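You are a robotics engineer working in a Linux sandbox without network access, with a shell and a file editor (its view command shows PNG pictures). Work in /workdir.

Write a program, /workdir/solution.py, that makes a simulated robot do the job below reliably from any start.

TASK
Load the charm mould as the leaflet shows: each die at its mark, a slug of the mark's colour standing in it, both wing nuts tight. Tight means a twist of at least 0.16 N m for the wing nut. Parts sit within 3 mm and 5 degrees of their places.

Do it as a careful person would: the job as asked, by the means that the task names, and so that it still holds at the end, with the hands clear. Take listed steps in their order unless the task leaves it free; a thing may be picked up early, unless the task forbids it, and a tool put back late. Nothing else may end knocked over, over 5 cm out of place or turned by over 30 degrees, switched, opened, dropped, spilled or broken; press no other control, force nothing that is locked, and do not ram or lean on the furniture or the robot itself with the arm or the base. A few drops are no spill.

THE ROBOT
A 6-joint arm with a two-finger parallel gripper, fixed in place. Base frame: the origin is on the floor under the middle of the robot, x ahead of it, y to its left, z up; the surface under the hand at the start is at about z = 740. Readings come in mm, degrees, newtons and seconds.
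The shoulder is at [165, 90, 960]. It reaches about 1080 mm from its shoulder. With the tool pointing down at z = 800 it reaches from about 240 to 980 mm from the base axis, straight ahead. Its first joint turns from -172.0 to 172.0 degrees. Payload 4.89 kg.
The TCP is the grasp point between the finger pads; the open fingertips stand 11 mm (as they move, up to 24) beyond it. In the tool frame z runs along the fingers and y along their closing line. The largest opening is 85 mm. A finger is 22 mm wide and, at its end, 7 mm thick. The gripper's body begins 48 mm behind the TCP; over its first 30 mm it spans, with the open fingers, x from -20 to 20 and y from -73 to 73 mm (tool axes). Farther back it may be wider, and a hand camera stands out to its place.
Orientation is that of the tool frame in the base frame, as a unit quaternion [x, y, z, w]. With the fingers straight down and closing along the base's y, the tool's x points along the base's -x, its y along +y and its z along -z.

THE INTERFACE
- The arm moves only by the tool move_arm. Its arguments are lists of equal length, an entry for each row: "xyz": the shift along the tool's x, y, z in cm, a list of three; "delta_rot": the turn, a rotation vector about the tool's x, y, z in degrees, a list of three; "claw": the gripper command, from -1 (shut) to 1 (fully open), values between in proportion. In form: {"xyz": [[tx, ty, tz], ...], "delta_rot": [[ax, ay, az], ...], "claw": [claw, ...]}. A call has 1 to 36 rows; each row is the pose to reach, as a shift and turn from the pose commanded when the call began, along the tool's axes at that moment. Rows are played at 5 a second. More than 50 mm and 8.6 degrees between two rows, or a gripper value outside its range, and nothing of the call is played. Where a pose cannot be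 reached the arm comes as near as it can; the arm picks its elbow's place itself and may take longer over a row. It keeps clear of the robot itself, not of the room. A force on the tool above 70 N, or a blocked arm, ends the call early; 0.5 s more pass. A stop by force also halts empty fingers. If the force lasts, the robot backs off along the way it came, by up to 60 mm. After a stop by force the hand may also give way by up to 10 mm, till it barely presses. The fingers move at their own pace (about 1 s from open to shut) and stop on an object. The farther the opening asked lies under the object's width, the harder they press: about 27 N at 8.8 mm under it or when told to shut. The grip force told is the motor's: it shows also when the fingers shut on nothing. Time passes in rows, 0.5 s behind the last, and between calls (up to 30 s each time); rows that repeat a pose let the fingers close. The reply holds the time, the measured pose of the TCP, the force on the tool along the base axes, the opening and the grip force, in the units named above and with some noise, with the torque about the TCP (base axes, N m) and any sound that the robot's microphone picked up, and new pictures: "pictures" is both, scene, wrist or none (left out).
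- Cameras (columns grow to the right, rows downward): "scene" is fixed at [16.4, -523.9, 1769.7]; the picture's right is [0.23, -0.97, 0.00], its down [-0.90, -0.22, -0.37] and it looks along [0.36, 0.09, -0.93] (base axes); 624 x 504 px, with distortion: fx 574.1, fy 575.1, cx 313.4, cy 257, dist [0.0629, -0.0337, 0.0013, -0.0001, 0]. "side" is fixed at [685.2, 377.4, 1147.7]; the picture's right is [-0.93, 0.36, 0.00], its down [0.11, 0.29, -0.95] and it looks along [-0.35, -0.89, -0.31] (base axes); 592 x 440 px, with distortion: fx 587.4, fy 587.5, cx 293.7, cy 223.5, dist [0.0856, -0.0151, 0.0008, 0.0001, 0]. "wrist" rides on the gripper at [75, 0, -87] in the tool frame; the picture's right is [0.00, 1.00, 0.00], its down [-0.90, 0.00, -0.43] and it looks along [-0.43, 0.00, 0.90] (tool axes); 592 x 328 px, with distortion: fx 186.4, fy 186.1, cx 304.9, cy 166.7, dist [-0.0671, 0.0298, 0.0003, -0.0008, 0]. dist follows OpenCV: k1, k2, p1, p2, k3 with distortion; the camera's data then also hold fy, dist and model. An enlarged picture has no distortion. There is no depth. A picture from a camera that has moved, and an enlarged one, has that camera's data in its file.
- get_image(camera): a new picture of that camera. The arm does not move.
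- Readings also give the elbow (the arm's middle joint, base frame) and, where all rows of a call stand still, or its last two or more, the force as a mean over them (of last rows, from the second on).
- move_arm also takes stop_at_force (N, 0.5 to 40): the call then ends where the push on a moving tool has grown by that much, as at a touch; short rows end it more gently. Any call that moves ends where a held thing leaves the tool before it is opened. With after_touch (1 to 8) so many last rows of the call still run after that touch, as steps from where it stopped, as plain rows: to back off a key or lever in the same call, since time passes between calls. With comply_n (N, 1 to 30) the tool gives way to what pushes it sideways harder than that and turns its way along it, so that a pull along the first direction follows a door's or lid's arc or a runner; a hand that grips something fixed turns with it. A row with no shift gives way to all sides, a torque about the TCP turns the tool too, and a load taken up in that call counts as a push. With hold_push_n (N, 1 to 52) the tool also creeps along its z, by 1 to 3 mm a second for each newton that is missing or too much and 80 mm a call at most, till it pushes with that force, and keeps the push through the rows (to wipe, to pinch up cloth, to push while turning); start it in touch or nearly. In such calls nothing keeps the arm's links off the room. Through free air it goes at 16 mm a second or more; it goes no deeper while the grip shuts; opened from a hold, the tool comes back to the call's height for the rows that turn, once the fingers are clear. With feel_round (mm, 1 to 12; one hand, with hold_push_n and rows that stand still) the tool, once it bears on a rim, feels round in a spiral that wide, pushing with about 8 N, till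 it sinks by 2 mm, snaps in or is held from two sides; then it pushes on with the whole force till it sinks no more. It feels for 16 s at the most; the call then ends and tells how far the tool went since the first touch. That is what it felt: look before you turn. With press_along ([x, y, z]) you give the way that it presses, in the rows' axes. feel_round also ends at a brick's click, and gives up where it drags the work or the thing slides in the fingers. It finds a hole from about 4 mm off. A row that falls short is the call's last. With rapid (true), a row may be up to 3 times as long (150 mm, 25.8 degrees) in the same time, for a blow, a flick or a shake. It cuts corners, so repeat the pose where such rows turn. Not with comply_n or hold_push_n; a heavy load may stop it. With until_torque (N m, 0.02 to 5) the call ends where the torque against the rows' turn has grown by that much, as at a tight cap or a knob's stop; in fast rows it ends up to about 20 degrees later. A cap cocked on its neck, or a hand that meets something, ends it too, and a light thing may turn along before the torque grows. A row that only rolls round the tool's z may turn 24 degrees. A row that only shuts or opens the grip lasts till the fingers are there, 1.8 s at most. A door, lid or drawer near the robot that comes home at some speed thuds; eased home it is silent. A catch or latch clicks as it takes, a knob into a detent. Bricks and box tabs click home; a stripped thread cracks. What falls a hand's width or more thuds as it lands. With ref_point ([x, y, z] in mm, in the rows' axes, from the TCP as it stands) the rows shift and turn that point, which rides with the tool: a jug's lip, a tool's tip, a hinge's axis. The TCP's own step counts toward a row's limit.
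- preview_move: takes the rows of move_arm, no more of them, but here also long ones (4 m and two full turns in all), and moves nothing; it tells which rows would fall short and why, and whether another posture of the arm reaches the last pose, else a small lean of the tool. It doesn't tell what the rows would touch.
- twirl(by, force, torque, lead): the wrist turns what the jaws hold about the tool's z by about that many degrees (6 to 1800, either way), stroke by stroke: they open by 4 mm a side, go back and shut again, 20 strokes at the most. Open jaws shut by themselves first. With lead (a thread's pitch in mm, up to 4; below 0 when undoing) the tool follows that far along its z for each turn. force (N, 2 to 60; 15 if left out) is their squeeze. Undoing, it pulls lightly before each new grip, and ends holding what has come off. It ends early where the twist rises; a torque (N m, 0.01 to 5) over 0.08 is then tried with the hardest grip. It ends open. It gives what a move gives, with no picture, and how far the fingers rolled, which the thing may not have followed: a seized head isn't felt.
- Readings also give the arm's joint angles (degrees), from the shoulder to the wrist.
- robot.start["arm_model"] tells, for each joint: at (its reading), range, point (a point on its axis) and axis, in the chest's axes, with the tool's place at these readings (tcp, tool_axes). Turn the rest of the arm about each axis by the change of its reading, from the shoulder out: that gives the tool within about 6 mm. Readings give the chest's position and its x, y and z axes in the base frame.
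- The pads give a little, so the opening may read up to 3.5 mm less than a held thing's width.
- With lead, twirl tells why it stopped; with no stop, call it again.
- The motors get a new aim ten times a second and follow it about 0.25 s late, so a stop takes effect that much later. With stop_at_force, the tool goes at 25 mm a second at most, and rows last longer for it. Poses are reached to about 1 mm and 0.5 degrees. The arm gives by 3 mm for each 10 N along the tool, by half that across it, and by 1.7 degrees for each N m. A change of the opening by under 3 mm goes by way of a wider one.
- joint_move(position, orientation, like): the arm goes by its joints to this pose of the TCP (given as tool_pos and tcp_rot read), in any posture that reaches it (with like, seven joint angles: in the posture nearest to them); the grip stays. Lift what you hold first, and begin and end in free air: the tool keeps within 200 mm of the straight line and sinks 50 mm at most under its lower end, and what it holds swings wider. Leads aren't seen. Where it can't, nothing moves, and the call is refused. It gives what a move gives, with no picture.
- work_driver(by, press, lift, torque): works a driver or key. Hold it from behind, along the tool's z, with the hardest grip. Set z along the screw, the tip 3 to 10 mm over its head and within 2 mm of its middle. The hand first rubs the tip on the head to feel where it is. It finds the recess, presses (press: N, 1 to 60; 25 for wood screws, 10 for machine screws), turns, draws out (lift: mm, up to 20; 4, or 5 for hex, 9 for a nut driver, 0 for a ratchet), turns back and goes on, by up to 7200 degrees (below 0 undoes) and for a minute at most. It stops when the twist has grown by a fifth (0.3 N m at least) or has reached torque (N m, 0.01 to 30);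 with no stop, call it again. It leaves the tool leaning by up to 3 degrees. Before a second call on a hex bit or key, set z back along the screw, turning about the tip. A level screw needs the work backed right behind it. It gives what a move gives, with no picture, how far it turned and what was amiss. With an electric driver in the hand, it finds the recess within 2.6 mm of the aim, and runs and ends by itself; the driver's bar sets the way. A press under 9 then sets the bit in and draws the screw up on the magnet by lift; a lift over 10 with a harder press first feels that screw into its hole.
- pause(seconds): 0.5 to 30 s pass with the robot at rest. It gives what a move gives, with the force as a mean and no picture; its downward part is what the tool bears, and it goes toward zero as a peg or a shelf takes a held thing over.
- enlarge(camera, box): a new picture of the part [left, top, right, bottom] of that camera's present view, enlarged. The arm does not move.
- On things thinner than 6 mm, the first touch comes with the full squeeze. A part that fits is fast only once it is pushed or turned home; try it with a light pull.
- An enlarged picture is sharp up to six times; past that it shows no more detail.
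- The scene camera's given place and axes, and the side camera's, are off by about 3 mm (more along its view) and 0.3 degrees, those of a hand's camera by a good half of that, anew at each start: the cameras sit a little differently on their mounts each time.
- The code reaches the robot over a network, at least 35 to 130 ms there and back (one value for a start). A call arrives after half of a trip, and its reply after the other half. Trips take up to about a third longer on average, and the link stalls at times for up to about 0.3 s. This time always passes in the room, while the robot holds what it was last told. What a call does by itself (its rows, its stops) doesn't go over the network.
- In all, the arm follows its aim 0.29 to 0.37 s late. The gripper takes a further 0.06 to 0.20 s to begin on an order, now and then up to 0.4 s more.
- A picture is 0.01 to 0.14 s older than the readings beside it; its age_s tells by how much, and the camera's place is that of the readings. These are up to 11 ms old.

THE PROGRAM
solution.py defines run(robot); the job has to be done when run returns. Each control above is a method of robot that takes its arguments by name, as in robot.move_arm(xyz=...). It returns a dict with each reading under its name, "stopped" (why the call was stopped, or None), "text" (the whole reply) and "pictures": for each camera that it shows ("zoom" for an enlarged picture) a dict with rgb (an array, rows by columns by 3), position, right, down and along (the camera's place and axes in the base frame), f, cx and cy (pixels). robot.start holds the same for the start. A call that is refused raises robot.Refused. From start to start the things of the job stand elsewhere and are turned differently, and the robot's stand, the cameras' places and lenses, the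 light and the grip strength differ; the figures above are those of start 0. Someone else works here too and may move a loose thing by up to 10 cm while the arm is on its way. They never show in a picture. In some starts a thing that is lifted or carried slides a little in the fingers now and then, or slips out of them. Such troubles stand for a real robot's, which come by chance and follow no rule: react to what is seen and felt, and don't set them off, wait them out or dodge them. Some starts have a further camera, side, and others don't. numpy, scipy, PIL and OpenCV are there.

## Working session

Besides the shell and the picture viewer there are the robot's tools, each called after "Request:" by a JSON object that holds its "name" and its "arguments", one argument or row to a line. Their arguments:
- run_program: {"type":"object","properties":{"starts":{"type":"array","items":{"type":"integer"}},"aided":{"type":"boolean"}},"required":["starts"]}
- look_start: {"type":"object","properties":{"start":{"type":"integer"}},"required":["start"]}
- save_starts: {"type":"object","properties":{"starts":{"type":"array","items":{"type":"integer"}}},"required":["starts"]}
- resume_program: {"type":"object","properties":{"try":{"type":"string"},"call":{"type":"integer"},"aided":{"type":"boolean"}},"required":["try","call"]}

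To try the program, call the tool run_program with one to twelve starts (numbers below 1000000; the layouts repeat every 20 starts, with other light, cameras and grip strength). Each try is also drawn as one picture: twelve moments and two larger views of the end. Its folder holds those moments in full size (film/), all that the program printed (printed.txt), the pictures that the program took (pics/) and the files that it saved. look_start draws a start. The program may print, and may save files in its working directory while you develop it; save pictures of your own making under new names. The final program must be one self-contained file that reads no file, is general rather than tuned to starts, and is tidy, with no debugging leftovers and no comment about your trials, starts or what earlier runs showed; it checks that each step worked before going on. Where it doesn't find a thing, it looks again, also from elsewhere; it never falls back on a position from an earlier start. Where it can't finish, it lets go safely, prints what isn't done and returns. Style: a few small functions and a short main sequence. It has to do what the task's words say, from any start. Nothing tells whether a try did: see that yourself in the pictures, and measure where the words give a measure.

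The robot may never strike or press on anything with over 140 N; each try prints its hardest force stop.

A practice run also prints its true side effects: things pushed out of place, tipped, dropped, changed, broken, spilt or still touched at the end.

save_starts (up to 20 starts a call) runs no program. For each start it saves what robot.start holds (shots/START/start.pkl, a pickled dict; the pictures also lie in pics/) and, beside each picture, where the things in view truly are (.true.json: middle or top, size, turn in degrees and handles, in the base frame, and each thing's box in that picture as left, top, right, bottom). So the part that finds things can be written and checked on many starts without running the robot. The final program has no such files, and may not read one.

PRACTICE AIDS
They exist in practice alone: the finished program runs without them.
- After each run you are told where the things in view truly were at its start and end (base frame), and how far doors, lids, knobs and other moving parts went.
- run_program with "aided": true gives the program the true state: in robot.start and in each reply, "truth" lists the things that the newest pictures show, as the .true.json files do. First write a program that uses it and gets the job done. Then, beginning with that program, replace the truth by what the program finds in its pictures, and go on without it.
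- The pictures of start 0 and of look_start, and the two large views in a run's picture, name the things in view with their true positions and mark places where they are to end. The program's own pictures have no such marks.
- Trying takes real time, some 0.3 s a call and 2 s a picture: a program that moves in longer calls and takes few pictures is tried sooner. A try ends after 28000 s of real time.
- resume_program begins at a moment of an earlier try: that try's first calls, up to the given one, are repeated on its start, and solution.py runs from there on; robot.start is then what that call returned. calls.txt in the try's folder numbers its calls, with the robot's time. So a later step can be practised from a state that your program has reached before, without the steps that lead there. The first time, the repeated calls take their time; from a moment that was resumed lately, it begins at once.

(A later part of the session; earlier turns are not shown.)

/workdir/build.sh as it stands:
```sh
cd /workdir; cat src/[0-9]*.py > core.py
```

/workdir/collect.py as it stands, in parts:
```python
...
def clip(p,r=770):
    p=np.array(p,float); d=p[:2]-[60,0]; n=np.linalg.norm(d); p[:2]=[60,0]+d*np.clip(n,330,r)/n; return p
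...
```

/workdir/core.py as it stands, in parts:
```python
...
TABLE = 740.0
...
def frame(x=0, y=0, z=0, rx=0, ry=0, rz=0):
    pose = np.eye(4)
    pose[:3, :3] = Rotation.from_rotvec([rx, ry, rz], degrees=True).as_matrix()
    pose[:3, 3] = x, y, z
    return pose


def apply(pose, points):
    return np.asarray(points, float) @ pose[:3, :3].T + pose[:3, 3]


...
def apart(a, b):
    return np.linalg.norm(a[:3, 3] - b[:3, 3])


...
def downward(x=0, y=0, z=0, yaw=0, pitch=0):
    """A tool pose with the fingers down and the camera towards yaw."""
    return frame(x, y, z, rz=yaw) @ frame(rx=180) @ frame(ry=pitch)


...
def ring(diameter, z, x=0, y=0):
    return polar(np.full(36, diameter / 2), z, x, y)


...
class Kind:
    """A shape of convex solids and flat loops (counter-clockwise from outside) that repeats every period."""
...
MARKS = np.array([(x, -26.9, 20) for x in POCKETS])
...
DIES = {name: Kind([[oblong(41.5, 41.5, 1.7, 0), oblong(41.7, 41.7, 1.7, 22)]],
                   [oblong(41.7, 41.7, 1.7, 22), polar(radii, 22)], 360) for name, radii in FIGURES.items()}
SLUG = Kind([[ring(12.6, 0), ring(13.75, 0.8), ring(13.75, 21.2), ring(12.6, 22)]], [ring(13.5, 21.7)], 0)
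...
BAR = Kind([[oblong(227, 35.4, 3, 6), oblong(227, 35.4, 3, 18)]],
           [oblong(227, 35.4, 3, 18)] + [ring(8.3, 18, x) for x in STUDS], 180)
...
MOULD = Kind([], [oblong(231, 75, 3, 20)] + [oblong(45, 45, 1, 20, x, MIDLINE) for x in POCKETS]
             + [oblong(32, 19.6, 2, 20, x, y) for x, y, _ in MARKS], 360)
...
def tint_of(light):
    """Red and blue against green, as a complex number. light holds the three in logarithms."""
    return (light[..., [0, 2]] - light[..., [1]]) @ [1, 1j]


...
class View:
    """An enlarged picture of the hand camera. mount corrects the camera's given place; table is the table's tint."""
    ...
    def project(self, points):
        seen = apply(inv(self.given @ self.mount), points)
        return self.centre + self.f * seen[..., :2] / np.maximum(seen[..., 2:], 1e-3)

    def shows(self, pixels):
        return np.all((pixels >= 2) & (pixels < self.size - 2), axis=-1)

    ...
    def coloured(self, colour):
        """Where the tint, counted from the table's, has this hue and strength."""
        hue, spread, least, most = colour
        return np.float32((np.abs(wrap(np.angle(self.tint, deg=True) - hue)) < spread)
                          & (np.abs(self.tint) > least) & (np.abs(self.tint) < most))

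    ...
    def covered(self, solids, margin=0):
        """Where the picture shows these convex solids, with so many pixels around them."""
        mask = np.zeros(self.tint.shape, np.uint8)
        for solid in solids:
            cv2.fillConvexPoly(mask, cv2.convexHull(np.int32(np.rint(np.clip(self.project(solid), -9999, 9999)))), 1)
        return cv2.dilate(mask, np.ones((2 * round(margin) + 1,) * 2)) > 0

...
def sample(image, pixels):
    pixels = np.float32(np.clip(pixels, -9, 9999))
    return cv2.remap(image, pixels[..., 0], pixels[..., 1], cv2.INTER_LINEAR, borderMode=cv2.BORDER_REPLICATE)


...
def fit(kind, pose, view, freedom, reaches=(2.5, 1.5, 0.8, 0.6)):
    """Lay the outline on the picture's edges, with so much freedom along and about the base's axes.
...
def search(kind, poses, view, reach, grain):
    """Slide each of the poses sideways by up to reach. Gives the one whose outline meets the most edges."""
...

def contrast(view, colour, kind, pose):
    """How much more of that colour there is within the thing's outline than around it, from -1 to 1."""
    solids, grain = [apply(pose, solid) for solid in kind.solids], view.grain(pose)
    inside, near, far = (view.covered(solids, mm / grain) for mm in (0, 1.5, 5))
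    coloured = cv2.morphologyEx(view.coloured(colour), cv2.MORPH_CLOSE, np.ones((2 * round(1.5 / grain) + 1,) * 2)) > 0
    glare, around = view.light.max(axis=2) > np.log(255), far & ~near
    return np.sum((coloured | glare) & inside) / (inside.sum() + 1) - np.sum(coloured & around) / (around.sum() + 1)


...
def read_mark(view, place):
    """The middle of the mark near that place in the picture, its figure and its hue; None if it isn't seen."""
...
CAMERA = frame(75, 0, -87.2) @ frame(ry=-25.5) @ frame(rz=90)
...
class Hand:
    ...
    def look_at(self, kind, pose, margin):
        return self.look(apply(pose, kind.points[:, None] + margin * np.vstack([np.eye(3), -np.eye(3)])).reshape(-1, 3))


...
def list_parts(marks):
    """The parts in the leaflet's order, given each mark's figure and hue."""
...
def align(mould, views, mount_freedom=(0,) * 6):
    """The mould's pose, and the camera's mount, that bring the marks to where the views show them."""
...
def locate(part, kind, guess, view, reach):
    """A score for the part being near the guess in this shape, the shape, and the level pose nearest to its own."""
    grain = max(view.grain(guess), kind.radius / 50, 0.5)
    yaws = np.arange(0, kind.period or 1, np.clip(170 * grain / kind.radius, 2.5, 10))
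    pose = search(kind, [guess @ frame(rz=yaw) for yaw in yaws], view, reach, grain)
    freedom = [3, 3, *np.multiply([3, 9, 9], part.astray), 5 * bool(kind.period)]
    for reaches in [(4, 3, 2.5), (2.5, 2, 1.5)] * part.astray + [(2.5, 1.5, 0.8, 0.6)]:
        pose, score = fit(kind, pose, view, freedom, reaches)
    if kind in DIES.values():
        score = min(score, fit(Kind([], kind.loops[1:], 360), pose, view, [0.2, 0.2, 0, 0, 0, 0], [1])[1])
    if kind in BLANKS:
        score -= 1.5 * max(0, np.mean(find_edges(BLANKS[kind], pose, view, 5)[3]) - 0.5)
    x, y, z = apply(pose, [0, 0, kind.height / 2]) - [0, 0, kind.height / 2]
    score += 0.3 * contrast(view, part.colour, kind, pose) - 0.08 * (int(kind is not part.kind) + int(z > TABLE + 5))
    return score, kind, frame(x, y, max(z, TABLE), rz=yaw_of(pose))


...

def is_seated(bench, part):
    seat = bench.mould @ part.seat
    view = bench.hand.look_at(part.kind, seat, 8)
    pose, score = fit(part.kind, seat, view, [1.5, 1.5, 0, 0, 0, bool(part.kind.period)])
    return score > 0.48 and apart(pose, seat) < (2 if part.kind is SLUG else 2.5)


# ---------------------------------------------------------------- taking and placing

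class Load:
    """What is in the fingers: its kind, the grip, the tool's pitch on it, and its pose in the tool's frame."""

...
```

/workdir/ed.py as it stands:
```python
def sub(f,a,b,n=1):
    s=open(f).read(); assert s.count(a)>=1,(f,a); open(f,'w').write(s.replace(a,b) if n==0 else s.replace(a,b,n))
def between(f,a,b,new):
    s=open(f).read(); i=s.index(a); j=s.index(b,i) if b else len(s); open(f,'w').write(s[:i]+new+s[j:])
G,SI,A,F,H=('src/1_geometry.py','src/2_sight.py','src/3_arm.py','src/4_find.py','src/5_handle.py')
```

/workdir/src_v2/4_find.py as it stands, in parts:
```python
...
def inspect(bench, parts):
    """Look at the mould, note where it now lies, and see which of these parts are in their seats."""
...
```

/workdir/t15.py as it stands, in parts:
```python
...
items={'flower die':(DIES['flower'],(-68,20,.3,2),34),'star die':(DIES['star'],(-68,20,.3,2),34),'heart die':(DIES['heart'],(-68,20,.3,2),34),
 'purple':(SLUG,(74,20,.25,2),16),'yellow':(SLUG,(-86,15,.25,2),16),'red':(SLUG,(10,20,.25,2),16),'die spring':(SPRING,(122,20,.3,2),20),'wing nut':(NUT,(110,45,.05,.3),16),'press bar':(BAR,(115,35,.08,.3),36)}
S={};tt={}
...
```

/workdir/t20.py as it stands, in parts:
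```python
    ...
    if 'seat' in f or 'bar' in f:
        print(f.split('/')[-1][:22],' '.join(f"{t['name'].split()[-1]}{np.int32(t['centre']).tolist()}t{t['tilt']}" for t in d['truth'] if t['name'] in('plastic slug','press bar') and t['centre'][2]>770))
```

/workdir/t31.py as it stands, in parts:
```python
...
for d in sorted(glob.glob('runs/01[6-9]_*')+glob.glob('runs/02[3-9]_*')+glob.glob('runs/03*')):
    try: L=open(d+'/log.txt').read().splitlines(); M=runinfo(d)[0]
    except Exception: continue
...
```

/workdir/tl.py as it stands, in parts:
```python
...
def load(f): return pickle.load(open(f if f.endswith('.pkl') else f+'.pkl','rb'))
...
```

View /workdir/v/a.png

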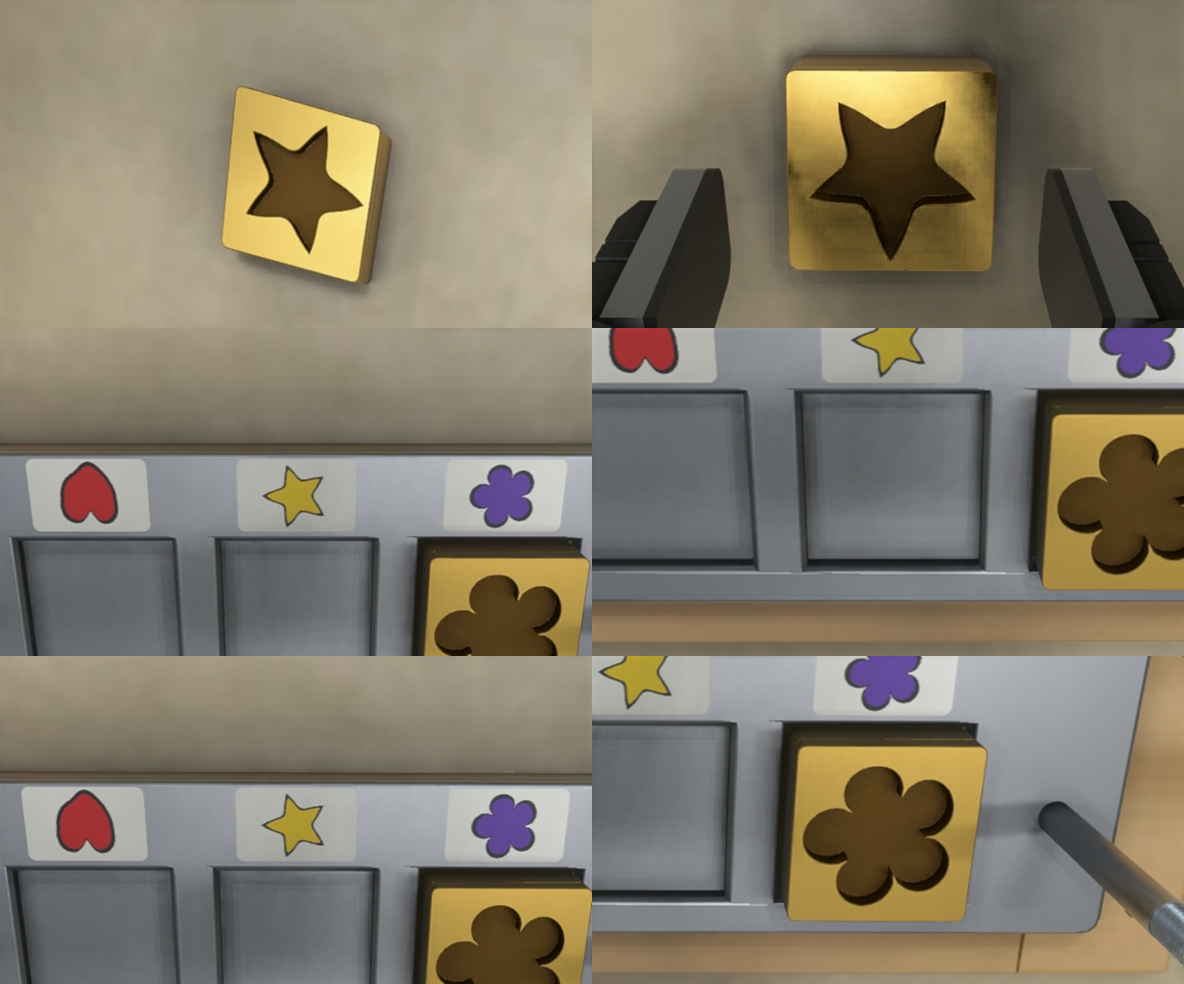

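```bash
cd /workdir && ls runs/*/k*_seat_*.pkl | wc -l && cat > t44.py <<'E'
import glob,pickle,re,sys,os,numpy as np
from core import *
np.set_printoptions(precision=2,suppress=True,linewidth=200)
rows=[]
for f in sorted(glob.glob('runs/0[23]*/k*_seat_*.pkl')):
    d=pickle.load(open(f,'rb'))
    if 'mould' not in d or 'table' not in d: continue
    name=re.sub(r'.*_seat_|\.pkl','',f).replace('_',' ')
    log=open(os.path.dirname(f)+'/log.txt').read()
    m=re.search(r"calibrate (\[\(.*?\)\])",log)
    if not m: continue
    parts=list_parts(eval(m.group(1)))
    part=[p for p in parts if p.name==name]
    if not part: continue
    part=part[0]
    v=View(d['pic'],d['mount'],d['table']); seat=d['mould']@part.seat
    pose,score=fit(part.kind,seat,v,[1.5,1.5,0,0,0,bool(part.kind.period)])
    c=apply(seat,[0,0,part.kind.height/2])-d['offset']
    key=name if 'die' in name or 'bar' in name else 'plastic slug' if 'slug' in name else 'die spring'
    T=[t for t in d['truth'] or [] if t['name']==key]
    dist=min([np.linalg.norm(c-t['centre']) for t in T],default=999)
    cav=fit(Kind([],part.kind.loops[1:],360),pose,v,[0.2,0.2,0,0,0,0],[1])[1] if part.kind is not SLUG else 0
    inside=v.covered([apply(pose,s) for s in part.kind.solids])
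    share=np.sum((v.coloured(part.colour)>0)&inside)/inside.sum()
    rows.append((key if 'die'!=key[-3:] else 'die',dist,score,apart(pose,seat),cav,share,contrast(v,part.colour,part.kind,pose),f))
pickle.dump(rows,open('t44.pk','wb'))
for key in sorted({r[0] for r in rows}):
    for ok in (1,0):
        R=[r for r in rows if r[0]==key and (r[1]<3.5)==ok]
        if not R: continue
        A=np.array([r[2:7] for r in R])
        print(key,'in' if ok else 'OUT',len(R),'score,off,cav,share,contrast'); print(np.percentile(A,[0,2,50,98,100],axis=0))
E
time python3 t44.py
```

```text
878
die in 57 score,off,cav,share,contrast
[[0.78 0.03 0.84 0.82 0.81]
 [0.8  0.06 0.86 0.82 0.83]
 [0.87 0.42 0.94 0.84 0.85]
 [0.92 0.76 0.97 0.9  0.92]
 [0.92 0.88 0.98 0.91 0.92]]
die OUT 53 score,off,cav,share,contrast
[[ 0.21  0.1   0.07  0.   -0.07]
 [ 0.23  0.27  0.08  0.   -0.07]
 [ 0.29  0.47  0.17  0.    0.  ]
 [ 0.44  2.16  0.25  0.72  0.54]
 [ 0.45  2.19  0.34  0.78  0.56]]
die spring in 32 score,off,cav,share,contrast
[[0.36 0.18 0.52 0.71 0.72]
 [0.61 0.2  0.52 0.75 0.76]
 [0.83 0.65 0.65 0.79 0.79]
 [0.85 1.2  0.77 0.81 0.82]
 [0.85 1.27 0.77 0.81 0.82]]
die spring OUT 38 score,off,cav,share,contrast
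[[ 0.12  0.44  0.28  0.   -0.2 ]
 [ 0.12  0.49  0.28  0.   -0.19]
 [ 0.15  0.86  0.38  0.    0.01]
 [ 0.54  1.6   0.51  0.81  0.7 ]
 [ 0.57  1.87  0.62  0.96  0.77]]
plastic slug in 170 score,off,cav,share,contrast
[[ 0.05  0.01  0.    0.   -0.  ]
 [ 0.58  0.07  0.    0.92 -0.  ]
 [ 0.72  0.7   0.    0.97  0.95]
 [ 0.8   1.82  0.    0.99  0.98]
 [ 0.81  1.89  0.    1.    0.98]]
plastic slug OUT 62 score,off,cav,share,contrast
[[ 0.21  0.51  0.    0.   -0.52]
 [ 0.22  0.55  0.    0.   -0.14]
 [ 0.31  1.26  0.    0.    0.  ]
 [ 0.36  1.69  0.    0.92  0.  ]
 [ 0.38  1.79  0.    0.93  0.  ]]
press bar in 19 score,off,cav,share,contrast
[[0.62 0.05 0.27 0.91 0.75]
 [0.62 0.07 0.28 0.91 0.75]
 [0.68 0.56 0.4  0.92 0.76]
 [0.75 1.68 0.45 0.93 0.77]
 [0.75 1.96 0.46 0.94 0.78]]
press bar OUT 15 score,off,cav,share,contrast
[[0.3  0.1  0.03 0.28 0.1 ]
 [0.3  0.1  0.05 0.28 0.1 ]
 [0.34 0.51 0.22 0.29 0.12]
 [0.4  1.37 0.31 0.7  0.53]
 [0.41 1.46 0.31 0.85 0.68]]
real	0m34.804s
user	0m29.863s
sys	0m3.198s
```

```bash
cd /workdir && cat > t45.py <<'E'
import pickle,numpy as np
rows=pickle.load(open('t44.pk','rb'))
for r in rows:
    ok=r[1]<3.5
    s=r[2]+0.3*r[6]
    if (ok and (r[2]<0.6 or r[6]<0.6)) or (not ok and (r[2]>0.42 or r[6]>0.4)):
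        print(r[0],'in ' if ok else 'OUT',np.round(r[1:7],2),round(s,2),r[7])
E
python3 t45.py
```

```text
die OUT [9.74 0.29 1.82 0.24 0.78 0.56] 0.45 runs/025_start302/k0065_seat_flower_die.pkl
plastic slug in  [0.63 0.73 0.8  0.   0.97 0.02] 0.73 runs/025_start302/k0369_seat_slug_for_the_star.pkl
plastic slug in  [ 0.74  0.72  0.75  0.    0.97 -0.  ] 0.72 runs/025_start302/k0405_seat_slug_for_the_star.pkl
die spring OUT [5.57 0.37 1.15 0.38 0.68 0.67] 0.58 runs/025_start302/k0502_seat_left_spring.pkl
die spring OUT [5.5  0.38 1.11 0.39 0.68 0.66] 0.58 runs/025_start302/k0539_seat_left_spring.pkl
die spring OUT [5.56 0.37 1.12 0.35 0.68 0.67] 0.57 runs/025_start302/k0574_seat_left_spring.pkl
die spring OUT [5.52 0.37 1.05 0.34 0.68 0.67] 0.57 runs/025_start302/k0620_seat_left_spring.pkl
die spring OUT [7.52 0.57 0.66 0.46 0.96 0.65] 0.76 runs/025_start302/k0723_seat_left_spring.pkl
plastic slug in  [2.34 0.71 1.63 0.   0.99 0.14] 0.75 runs/025_start303/k0431_seat_slug_for_the_star.pkl
plastic slug in  [1.62 0.75 1.73 0.   0.99 0.09] 0.77 runs/025_start303/k0462_seat_slug_for_the_star.pkl
plastic slug in  [1.43 0.71 1.64 0.   0.99 0.17] 0.76 runs/025_start303/k0489_seat_slug_for_the_star.pkl
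plastic slug in  [1.68 0.68 1.74 0.   0.99 0.15] 0.73 runs/025_start303/k0532_seat_slug_for_the_star.pkl
plastic slug in  [1.39 0.74 1.81 0.   0.99 0.11] 0.77 runs/025_start303/k0565_seat_slug_for_the_star.pkl
die OUT [10.23  0.23  1.04  0.24  0.7   0.46] 0.37 runs/025_start306/k0181_seat_heart_die.pkl
plastic slug in  [ 3.44  0.33  1.19  0.    0.99 -0.  ] 0.33 runs/025_start306/k0347_seat_slug_for_the_star.pkl
press bar OUT [3.75 0.31 0.34 0.29 0.85 0.68] 0.52 runs/025_start306/k0474_seat_press_bar.pkl
plastic slug in  [0.74 0.05 1.41 0.   0.   0.  ] 0.05 runs/025_start306/k0475_seat_slug_for_the_flower.pkl
plastic slug in  [1.01 0.77 0.25 0.   1.   0.07] 0.79 runs/025_start309/k0553_seat_slug_for_the_star.pkl
plastic slug in  [0.85 0.76 0.05 0.   1.   0.07] 0.78 runs/025_start309/k0601_seat_slug_for_the_star.pkl
plastic slug in  [0.64 0.72 1.23 0.   0.97 0.06] 0.74 runs/025_start312/k0497_seat_slug_for_the_star.pkl
plastic slug in  [2.12 0.53 1.46 0.   0.88 0.88] 0.8 runs/025_start312/k0524_seat_slug_for_the_heart.pkl
plastic slug in  [ 0.75  0.71  1.11  0.    0.98 -0.  ] 0.71 runs/025_start312/k0526_seat_slug_for_the_star.pkl
plastic slug in  [0.55 0.72 1.11 0.   0.97 0.01] 0.72 runs/025_start312/k0558_seat_slug_for_the_star.pkl
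plastic slug in  [1.88 0.57 1.57 0.   0.89 0.89] 0.83 runs/025_start312/k0559_seat_slug_for_the_heart.pkl
plastic slug in  [0.6  0.65 0.12 0.   0.99 0.04] 0.67 runs/025_start313/k0246_seat_slug_for_the_star.pkl
plastic slug in  [0.6  0.64 0.21 0.   0.99 0.04] 0.66 runs/025_start313/k0275_seat_slug_for_the_star.pkl
plastic slug in  [0.67 0.67 0.25 0.   0.99 0.04] 0.69 runs/025_start313/k0310_seat_slug_for_the_star.pkl
plastic slug in  [ 0.57  0.67  0.39  0.    0.98 -0.  ] 0.67 runs/025_start313/k0341_seat_slug_for_the_star.pkl
plastic slug in  [ 0.61  0.69  0.68  0.    0.98 -0.  ] 0.69 runs/025_start313/k0373_seat_slug_for_the_star.pkl
plastic slug in  [0.67 0.63 0.23 0.   0.99 0.06] 0.65 runs/025_start313/k0412_seat_slug_for_the_star.pkl
plastic slug in  [0.64 0.7  0.65 0.   0.98 0.07] 0.72 runs/025_start313/k0455_seat_slug_for_the_star.pkl
plastic slug in  [ 0.6   0.68  0.3   0.    0.99 -0.  ] 0.68 runs/025_start313/k0484_seat_slug_for_the_star.pkl
die OUT [15.02  0.45  2.08  0.19  0.67  0.28] 0.53 runs/026_start302/k0146_seat_star_die.pkl
plastic slug in  [ 0.88  0.77  0.55  0.    0.98 -0.  ] 0.77 runs/026_start302/k0738_seat_slug_for_the_star.pkl
plastic slug in  [ 0.43  0.76  0.43  0.    0.99 -0.  ] 0.76 runs/026_start302/k0768_seat_slug_for_the_star.pkl
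plastic slug in  [ 0.87  0.76  0.64  0.    0.99 -0.  ] 0.76 runs/026_start302/k0792_seat_slug_for_the_star.pkl
plastic slug in  [ 0.69  0.73  0.7   0.    0.99 -0.  ] 0.73 runs/026_start302/k0813_seat_slug_for_the_star.pkl
plastic slug in  [0.73 0.76 0.69 0.   0.99 0.05] 0.77 runs/026_start302/k0839_seat_slug_for_the_star.pkl
plastic slug in  [ 1.02  0.74  0.49  0.    0.98 -0.  ] 0.74 runs/026_start302/k0870_seat_slug_for_the_star.pkl
plastic slug in  [ 0.56  0.75  0.45  0.    0.98 -0.  ] 0.75 runs/026_start302/k0907_seat_slug_for_the_star.pkl
plastic slug in  [ 0.65  0.75  0.7   0.    0.97 -0.  ] 0.75 runs/026_start302/k0949_seat_slug_for_the_star.pkl
die spring OUT [3.65 0.53 1.87 0.62 0.76 0.77] 0.76 runs/026_start302/k1025_seat_left_spring.pkl
die OUT [9.03 0.27 1.1  0.24 0.72 0.55] 0.43 runs/026_start306/k0242_seat_heart_die.pkl
plastic slug in  [1.05 0.68 0.64 0.   0.99 0.03] 0.69 runs/026_start306/k0479_seat_slug_for_the_star.pkl
plastic slug in  [0.9  0.69 0.6  0.   0.99 0.05] 0.7 runs/026_start306/k0509_seat_slug_for_the_star.pkl
plastic slug in  [ 0.51  0.73  0.66  0.    0.99 -0.  ] 0.73 runs/026_start306/k0546_seat_slug_for_the_star.pkl
plastic slug in  [0.59 0.64 0.48 0.   0.99 0.05] 0.66 runs/026_start306/k0596_seat_slug_for_the_star.pkl
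plastic slug in  [0.64 0.67 0.43 0.   0.99 0.06] 0.69 runs/026_start306/k0636_seat_slug_for_the_star.pkl
plastic slug in  [ 0.87  0.67  0.64  0.    0.99 -0.  ] 0.67 runs/026_start306/k0668_seat_slug_for_the_star.pkl
plastic slug in  [1.43 0.72 1.34 0.   0.97 0.06] 0.74 runs/026_start309/k1172_seat_slug_for_the_star.pkl
plastic slug in  [1.57 0.71 1.25 0.   0.97 0.05] 0.73 runs/026_start309/k1203_seat_slug_for_the_star.pkl
die spring in  [2.82 0.36 1.27 0.52 0.71 0.72] 0.57 runs/026_start309/k1286_seat_left_spring.pkl
die spring OUT [6.78 0.33 0.69 0.41 0.66 0.42] 0.46 runs/026_start309/k1378_seat_left_spring.pkl
die spring OUT [6.82 0.36 0.99 0.38 0.64 0.59] 0.54 runs/026_start309/k1417_seat_left_spring.pkl
die spring OUT [6.8  0.36 0.84 0.36 0.64 0.58] 0.53 runs/026_start309/k1566_seat_left_spring.pkl
die spring OUT [6.78 0.36 0.86 0.34 0.64 0.59] 0.54 runs/026_start309/k1707_seat_left_spring.pkl
die spring OUT [6.76 0.35 0.86 0.35 0.64 0.59] 0.53 runs/026_start309/k1737_seat_left_spring.pkl
die spring OUT [6.83 0.36 0.9  0.39 0.64 0.59] 0.54 runs/026_start309/k1880_seat_left_spring.pkl
die spring OUT [6.77 0.35 0.77 0.36 0.64 0.59] 0.53 runs/026_start309/k2027_seat_left_spring.pkl
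die spring OUT [6.8  0.35 0.9  0.38 0.64 0.59] 0.52 runs/026_start309/k2168_seat_left_spring.pkl
die spring OUT [6.79 0.34 1.09 0.42 0.64 0.59] 0.52 runs/026_start309/k2321_seat_left_spring.pkl
die spring OUT [6.87 0.36 0.9  0.33 0.64 0.6 ] 0.54 runs/026_start309/k2459_seat_left_spring.pkl
die OUT [1.0259e+02 4.5000e-01 2.0700e+00 1.0000e-01 0.0000e+00 0.0000e+00] 0.45 runs/026_start312/k0148_seat_star_die.pkl
die OUT [1.73e+02 4.20e-01 2.00e+00 1.00e-01 0.00e+00 0.00e+00] 0.42 runs/026_start312/k0171_seat_star_die.pkl
plastic slug in  [1.63 0.73 1.72 0.   0.97 0.05] 0.75 runs/026_start312/k0503_seat_slug_for_the_star.pkl
plastic slug in  [ 1.65  0.76  1.83  0.    0.97 -0.  ] 0.76 runs/026_start312/k0536_seat_slug_for_the_star.pkl
plastic slug in  [ 1.66  0.74  1.79  0.    0.97 -0.  ] 0.74 runs/026_start312/k0578_seat_slug_for_the_star.pkl
plastic slug in  [1.76 0.72 1.82 0.   0.97 0.05] 0.74 runs/026_start312/k0611_seat_slug_for_the_star.pkl
plastic slug in  [0.54 0.69 0.77 0.   0.98 0.06] 0.71 runs/031_start400/k0223_seat_slug_for_the_star.pkl
plastic slug in  [0.66 0.72 0.76 0.   0.98 0.06] 0.73 runs/031_start400/k0258_seat_slug_for_the_star.pkl
plastic slug in  [1.   0.76 0.61 0.   0.97 0.06] 0.77 runs/031_start401/k0248_seat_slug_for_the_star.pkl
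plastic slug in  [1.1  0.74 0.62 0.   0.97 0.06] 0.76 runs/031_start401/k0285_seat_slug_for_the_star.pkl
plastic slug in  [1.06 0.7  0.88 0.   0.97 0.06] 0.72 runs/031_start402/k0176_seat_slug_for_the_star.pkl
plastic slug in  [0.66 0.7  0.85 0.   0.97 0.05] 0.72 runs/031_start402/k0211_seat_slug_for_the_star.pkl
plastic slug in  [0.25 0.75 0.52 0.   0.98 0.04] 0.76 runs/031_start403/k0187_seat_slug_for_the_star.pkl
plastic slug in  [0.28 0.73 0.16 0.   0.98 0.07] 0.75 runs/031_start403/k0217_seat_slug_for_the_star.pkl
plastic slug in  [0.24 0.76 0.4  0.   1.   0.06] 0.78 runs/031_start404/k0207_seat_slug_for_the_star.pkl
plastic slug in  [0.18 0.76 0.43 0.   1.   0.04] 0.78 runs/031_start404/k0236_seat_slug_for_the_star.pkl
die OUT [1.8573e+02 4.4000e-01 2.1600e+00 1.1000e-01 0.0000e+00 0.0000e+00] 0.44 runs/031_start405/k0105_seat_star_die.pkl
plastic slug in  [ 1.07  0.8   0.64  0.    0.99 -0.  ] 0.8 runs/031_start405/k0224_seat_slug_for_the_star.pkl
plastic slug in  [ 1.3   0.79  0.72  0.    0.99 -0.  ] 0.79 runs/031_start405/k0260_seat_slug_for_the_star.pkl
plastic slug in  [0.18 0.79 1.17 0.   0.99 0.06] 0.81 runs/031_start406/k0175_seat_slug_for_the_star.pkl
plastic slug in  [ 0.29  0.78  1.02  0.    0.98 -0.  ] 0.78 runs/031_start406/k0201_seat_slug_for_the_star.pkl
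plastic slug in  [1.09 0.79 0.5  0.   0.99 0.05] 0.81 runs/031_start407/k0192_seat_slug_for_the_star.pkl
plastic slug in  [0.71 0.76 0.46 0.   0.98 0.05] 0.77 runs/031_start407/k0227_seat_slug_for_the_star.pkl
plastic slug in  [0.76 0.71 0.78 0.   0.97 0.06] 0.73 runs/031_start408/k0197_seat_slug_for_the_star.pkl
plastic slug in  [1.1  0.73 0.87 0.   0.96 0.05] 0.75 runs/031_start408/k0226_seat_slug_for_the_star.pkl
plastic slug in  [1.19 0.72 1.26 0.   0.97 0.06] 0.73 runs/031_start409/k0170_seat_slug_for_the_star.pkl
plastic slug in  [0.97 0.71 1.34 0.   0.97 0.05] 0.73 runs/031_start409/k0201_seat_slug_for_the_star.pkl
```

```bash
cd /workdir && cat ed.py && python3 - <<'E'
from ed import *
import inspect
print(inspect.getsource(sub))
E
python3 - <<'E'
import pickle,numpy as np
rows=pickle.load(open('/workdir/t44.pk','rb'))
for k in ('die spring','press bar','plastic slug'):
    print(k,np.sort([r[2] for r in rows if r[0]==k and r[1]<3.5])[:8].round(2))
E
```

```text
def sub(f,a,b,n=1):
    s=open(f).read(); assert s.count(a)>=1,(f,a); open(f,'w').write(s.replace(a,b) if n==0 else s.replace(a,b,n))
def between(f,a,b,new):
    s=open(f).read(); i=s.index(a); j=s.index(b,i) if b else len(s); open(f,'w').write(s[:i]+new+s[j:])
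G,SI,A,F,H=('src/1_geometry.py','src/2_sight.py','src/3_arm.py','src/4_find.py','src/5_handle.py')
def sub(f,a,b,n=1):
    s=open(f).read(); assert s.count(a)>=1,(f,a); open(f,'w').write(s.replace(a,b) if n==0 else s.replace(a,b,n))

die spring [0.36 0.77 0.77 0.78 0.8  0.81 0.81 0.81]
press bar [0.62 0.63 0.65 0.65 0.66 0.66 0.66 0.67]
plastic slug [0.05 0.33 0.53 0.57 0.6  0.61 0.61 0.61]
```

```bash
cd /workdir && cp -r src src_v4 && python3 - <<'E'
from ed import *
sub(SI,'''def contrast(view, colour, kind, pose):
    """How much more of that colour there is within the thing's outline than around it, from -1 to 1."""''',
'''def cavity_score(kind, pose, view):
    """The share of a die's cavity that is found where it belongs; 1 for any other kind."""
    if kind not in DIES.values():
        return 1
    return fit(Kind([], kind.loops[1:], 360), pose, view, [0.2, 0.2, 0, 0, 0, 0], [1])[1]


def colour_shares(view, colour, kind, pose):
    """The share of that colour within the thing's outline, and around it."""''')
sub(SI,"return np.sum((coloured | glare) & inside) / (inside.sum() + 1) - np.sum(coloured & around) / (around.sum() + 1)",
       "return np.sum((coloured | glare) & inside) / (inside.sum() + 1), np.sum(coloured & around) / (around.sum() + 1)")
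sub(F,'''    if kind in DIES.values():
        score = min(score, fit(Kind([], kind.loops[1:], 360), pose, view, [0.2, 0.2, 0, 0, 0, 0], [1])[1])
''','''    score = min(score, cavity_score(kind, pose, view))
''')
sub(F,'''    score += 0.3 * contrast(view, part.colour, kind, pose) - 0.08 * (int(kind is not part.kind) + int(z > TABLE + 5))
''','''    inside, around = colour_shares(view, part.colour, kind, pose)
    score += 0.3 * (inside - around) - 0.08 * (int(kind is not part.kind) + int(z > TABLE + 5))
''')
between(F,'def is_seated(',None,'''def is_seated(bench, part):
    """True if the seat shows the part's colour, and its outline just where it belongs."""
    kind, seat = part.kind, bench.mould @ part.seat
    view = bench.hand.look_at(kind, seat, 8)
    pose, score = fit(kind, seat, view, [1.5, 1.5, 0, 0, 0, bool(kind.period)])
    least, within = {SLUG: (0.45, 2), BAR: (0.5, 2.5)}.get(kind, (0.62, 2.5))
    return (min(score, cavity_score(kind, pose, view)) > least and apart(pose, seat) < within
            and colour_shares(view, part.colour, kind, pose)[0] > 0.55)


''')
E
tail -c 700 src_v4/4_find.py | cat -A | tail -8; sh build.sh; diff core.py solution.py; awk 'length>120' core.py
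```

```text
$
def is_seated(bench, part):$
    seat = bench.mould @ part.seat$
    view = bench.hand.look_at(part.kind, seat, 8)$
    pose, score = fit(part.kind, seat, view, [1.5, 1.5, 0, 0, 0, bool(part.kind.period)])$
    return score > 0.48 and apart(pose, seat) < (2 if part.kind is SLUG else 2.5)$
$
$
299,307c299,300
< def cavity_score(kind, pose, view):
<     """The share of a die's cavity that is found where it belongs; 1 for any other kind."""
<     if kind not in DIES.values():
<         return 1
<     return fit(Kind([], kind.loops[1:], 360), pose, view, [0.2, 0.2, 0, 0, 0, 0], [1])[1]
< 
< 
< def colour_shares(view, colour, kind, pose):
<     """The share of that colour within the thing's outline, and around it."""
---
> def contrast(view, colour, kind, pose):
>     """How much more of that colour there is within the thing's outline than around it, from -1 to 1."""
312c305
<     return np.sum((coloured | glare) & inside) / (inside.sum() + 1), np.sum(coloured & around) / (around.sum() + 1)
---
>     return np.sum((coloured | glare) & inside) / (inside.sum() + 1) - np.sum(coloured & around) / (around.sum() + 1)
722c715,716
<     score = min(score, cavity_score(kind, pose, view))
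---
>     if kind in DIES.values():
>         score = min(score, fit(Kind([], kind.loops[1:], 360), pose, view, [0.2, 0.2, 0, 0, 0, 0], [1])[1])
726,727c720
<     inside, around = colour_shares(view, part.colour, kind, pose)
<     score += 0.3 * (inside - around) - 0.08 * (int(kind is not part.kind) + int(z > TABLE + 5))
---
>     score += 0.3 * contrast(view, part.colour, kind, pose) - 0.08 * (int(kind is not part.kind) + int(z > TABLE + 5))
779,785c772,775
<     """True if the seat shows the part's colour, and its outline just where it belongs."""
<     kind, seat = part.kind, bench.mould @ part.seat
<     view = bench.hand.look_at(kind, seat, 8)
<     pose, score = fit(kind, seat, view, [1.5, 1.5, 0, 0, 0, bool(kind.period)])
<     least, within = {SLUG: (0.45, 2), BAR: (0.5, 2.5)}.get(kind, (0.62, 2.5))
<     return (min(score, cavity_score(kind, pose, view)) > least and apart(pose, seat) < within
<             and colour_shares(view, part.colour, kind, pose)[0] > 0.55)
---
>     seat = bench.mould @ part.seat
>     view = bench.hand.look_at(part.kind, seat, 8)
>     pose, score = fit(part.kind, seat, view, [1.5, 1.5, 0, 0, 0, bool(part.kind.period)])
>     return score > 0.48 and apart(pose, seat) < (2 if part.kind is SLUG else 2.5)
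```

```bash
cd /workdir && cat > t46.py <<'E'
"seat checks of unaided runs, re-evaluated offline"
import glob,json,sys,os,numpy as np,cv2
from core import *
import core
np.set_printoptions(precision=2,suppress=True,linewidth=200)
def load(f):
    p=json.load(open(f[:-4]+'.json')); p['rgb']=cv2.imread(f)[...,::-1]; return p
for run in sys.argv[1:]:
    fs=sorted(glob.glob(run+'/pics/*_zoom.png'),key=lambda f:int(os.path.basename(f).split('_')[0]))
    v=View(load(fs[0]),np.eye(4),0)
    sc=json.load(open(run+'/pics/000_scene.json'))
    aim=np.array(sc['position'])+np.array(sc['along'])*(TABLE-sc['position'][2])/sc['along'][2]
    g=search(MOULD,[frame(*aim,rz=y) for y in range(0,360,4)],v,260,2.5)
    M,s=fit(MOULD,g,v,[5,5,0,0,0,3],reaches=(5,3,2,1))
    ar=v.project(apply(M,ring(320,0))); table=tint_of(np.median(sample(v.light,ar[None,v.shows(ar)])[0],axis=0))
    vs=[View(load(f),np.eye(4),table) for f in fs[1:6]]
    for _ in range(2): M=align(M,vs,(2,2,2.5,.2,.2,.2))
    mount=vs[0].mount
    parts=list_parts([read_mark(vs[0],M@frame(*m))[1:] for m in MARKS])
    eye=(M@downward(0,0,185,-90)@CAMERA)[:3,3]; last=False; out=[]
    for f in fs[6:330]:
        p=json.load(open(f[:-4]+'.json'))
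        if np.linalg.norm(p['position']-eye)>6: last=False; continue
        v=View(load(f),mount,table)
        if not last: M=align(M,[v]); last=True; continue
        part=min(parts[:9],key=lambda q:np.linalg.norm(v.project(apply(M@q.seat,q.kind.points)).mean(0)-v.size/2)+200*abs(np.log(np.ptp(v.project(apply(M@q.seat,q.kind.points[:,None]+8*np.vstack([np.eye(3),-np.eye(3)])).reshape(-1,3)),axis=0).dot([1/592,1/328] if q.kind is BAR else [0,1/328]).clip(0.01,1))) *0)
        cand=[q for q in parts[:9] if np.linalg.norm(v.project(apply(M@q.seat,q.kind.points)).mean(0)-v.size/2)<45]
        def zoom(q):
            px=v.project(apply(M@q.seat,q.kind.points[:,None]+8*np.vstack([np.eye(3),-np.eye(3)])).reshape(-1,3))
            return abs(np.log(v.f/186/min(6,v.f/186/np.max(np.ptp(px,axis=0)/v.size))))
        if not cand: continue
        part=min(cand,key=zoom); k=part.kind; seat=M@part.seat
        pose,s=fit(k,seat,v,[1.5,1.5,0,0,0,bool(k.period)])
        out.append(f"{os.path.basename(f)[:-9]} {part.name}: {s:.2f} cav {cavity_score(k,pose,v):.2f} off {apart(pose,seat):.1f} col {colour_shares(v,part.colour,k,pose)[0]:.2f}")
    print(run); print('\n'.join('   '+o for o in out))
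E
python3 t46.py runs/032_start513 | head -20; python3 t46.py runs/032_start51[0-24-9] > v/seat.txt; python3 - <<'E'
import re,collections,numpy as np
D=collections.defaultdict(list)
for l in open('/workdir/v/seat.txt'):
    m=re.match(r'\s+\d+ (.*): (\S+) cav (\S+) off (\S+) col (\S+)',l)
    if m:
        n=m.group(1); k='slug' if 'slug' in n else n.split()[-1]
        D[k].append([float(x) for x in m.groups()[1:]])
for k,a in D.items():
    a=np.array(a)
    for nm,sel in(('hi',a[:,0]>0.48),('lo',a[:,0]<=0.48)):
        if sel.any(): print(k,nm,sel.sum(),a[sel].min(0),a[sel].max(0))
E
```

```text
runs/032_start513
   082 flower die: 0.83 cav 0.92 off 0.6 col 0.83
   114 star die: 0.48 cav 0.11 off 2.1 col 0.00
   145 heart die: 0.89 cav 0.97 off 0.4 col 0.83
   186 flower die: 0.81 cav 0.83 off 0.6 col 0.69
   220 star die: 0.36 cav 0.21 off 0.4 col 0.10
   221 flower die: 0.81 cav 0.85 off 0.7 col 0.69
   373 star die: 0.41 cav 0.15 off 0.4 col 0.15
   374 flower die: 0.82 cav 0.85 off 0.6 col 0.69
   485 star die: 0.33 cav 0.20 off 0.4 col 0.15
   486 flower die: 0.81 cav 0.85 off 0.6 col 0.69
   600 star die: 0.46 cav 0.20 off 0.7 col 0.15
   601 flower die: 0.79 cav 0.81 off 0.5 col 0.69
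die hi 92 [0.79 0.74 0.   0.68] [0.92 0.97 0.8  0.92]
die lo 10 [0.25 0.1  0.4  0.  ] [0.42 0.22 2.1  0.  ]
bar hi 9 [0.66 1.   0.1  0.92] [0.72 1.   0.8  0.95]
bar lo 2 [0.34 1.   0.5  0.29] [0.39 1.   1.3  0.29]
spring hi 18 [0.77 1.   0.1  0.78] [0.86 1.   1.1  0.81]
spring lo 7 [0.11 1.   0.5  0.  ] [0.16 1.   0.9  0.01]
```

```bash
cd /workdir && cp core.py solution.py
```

```text
(no output)
```

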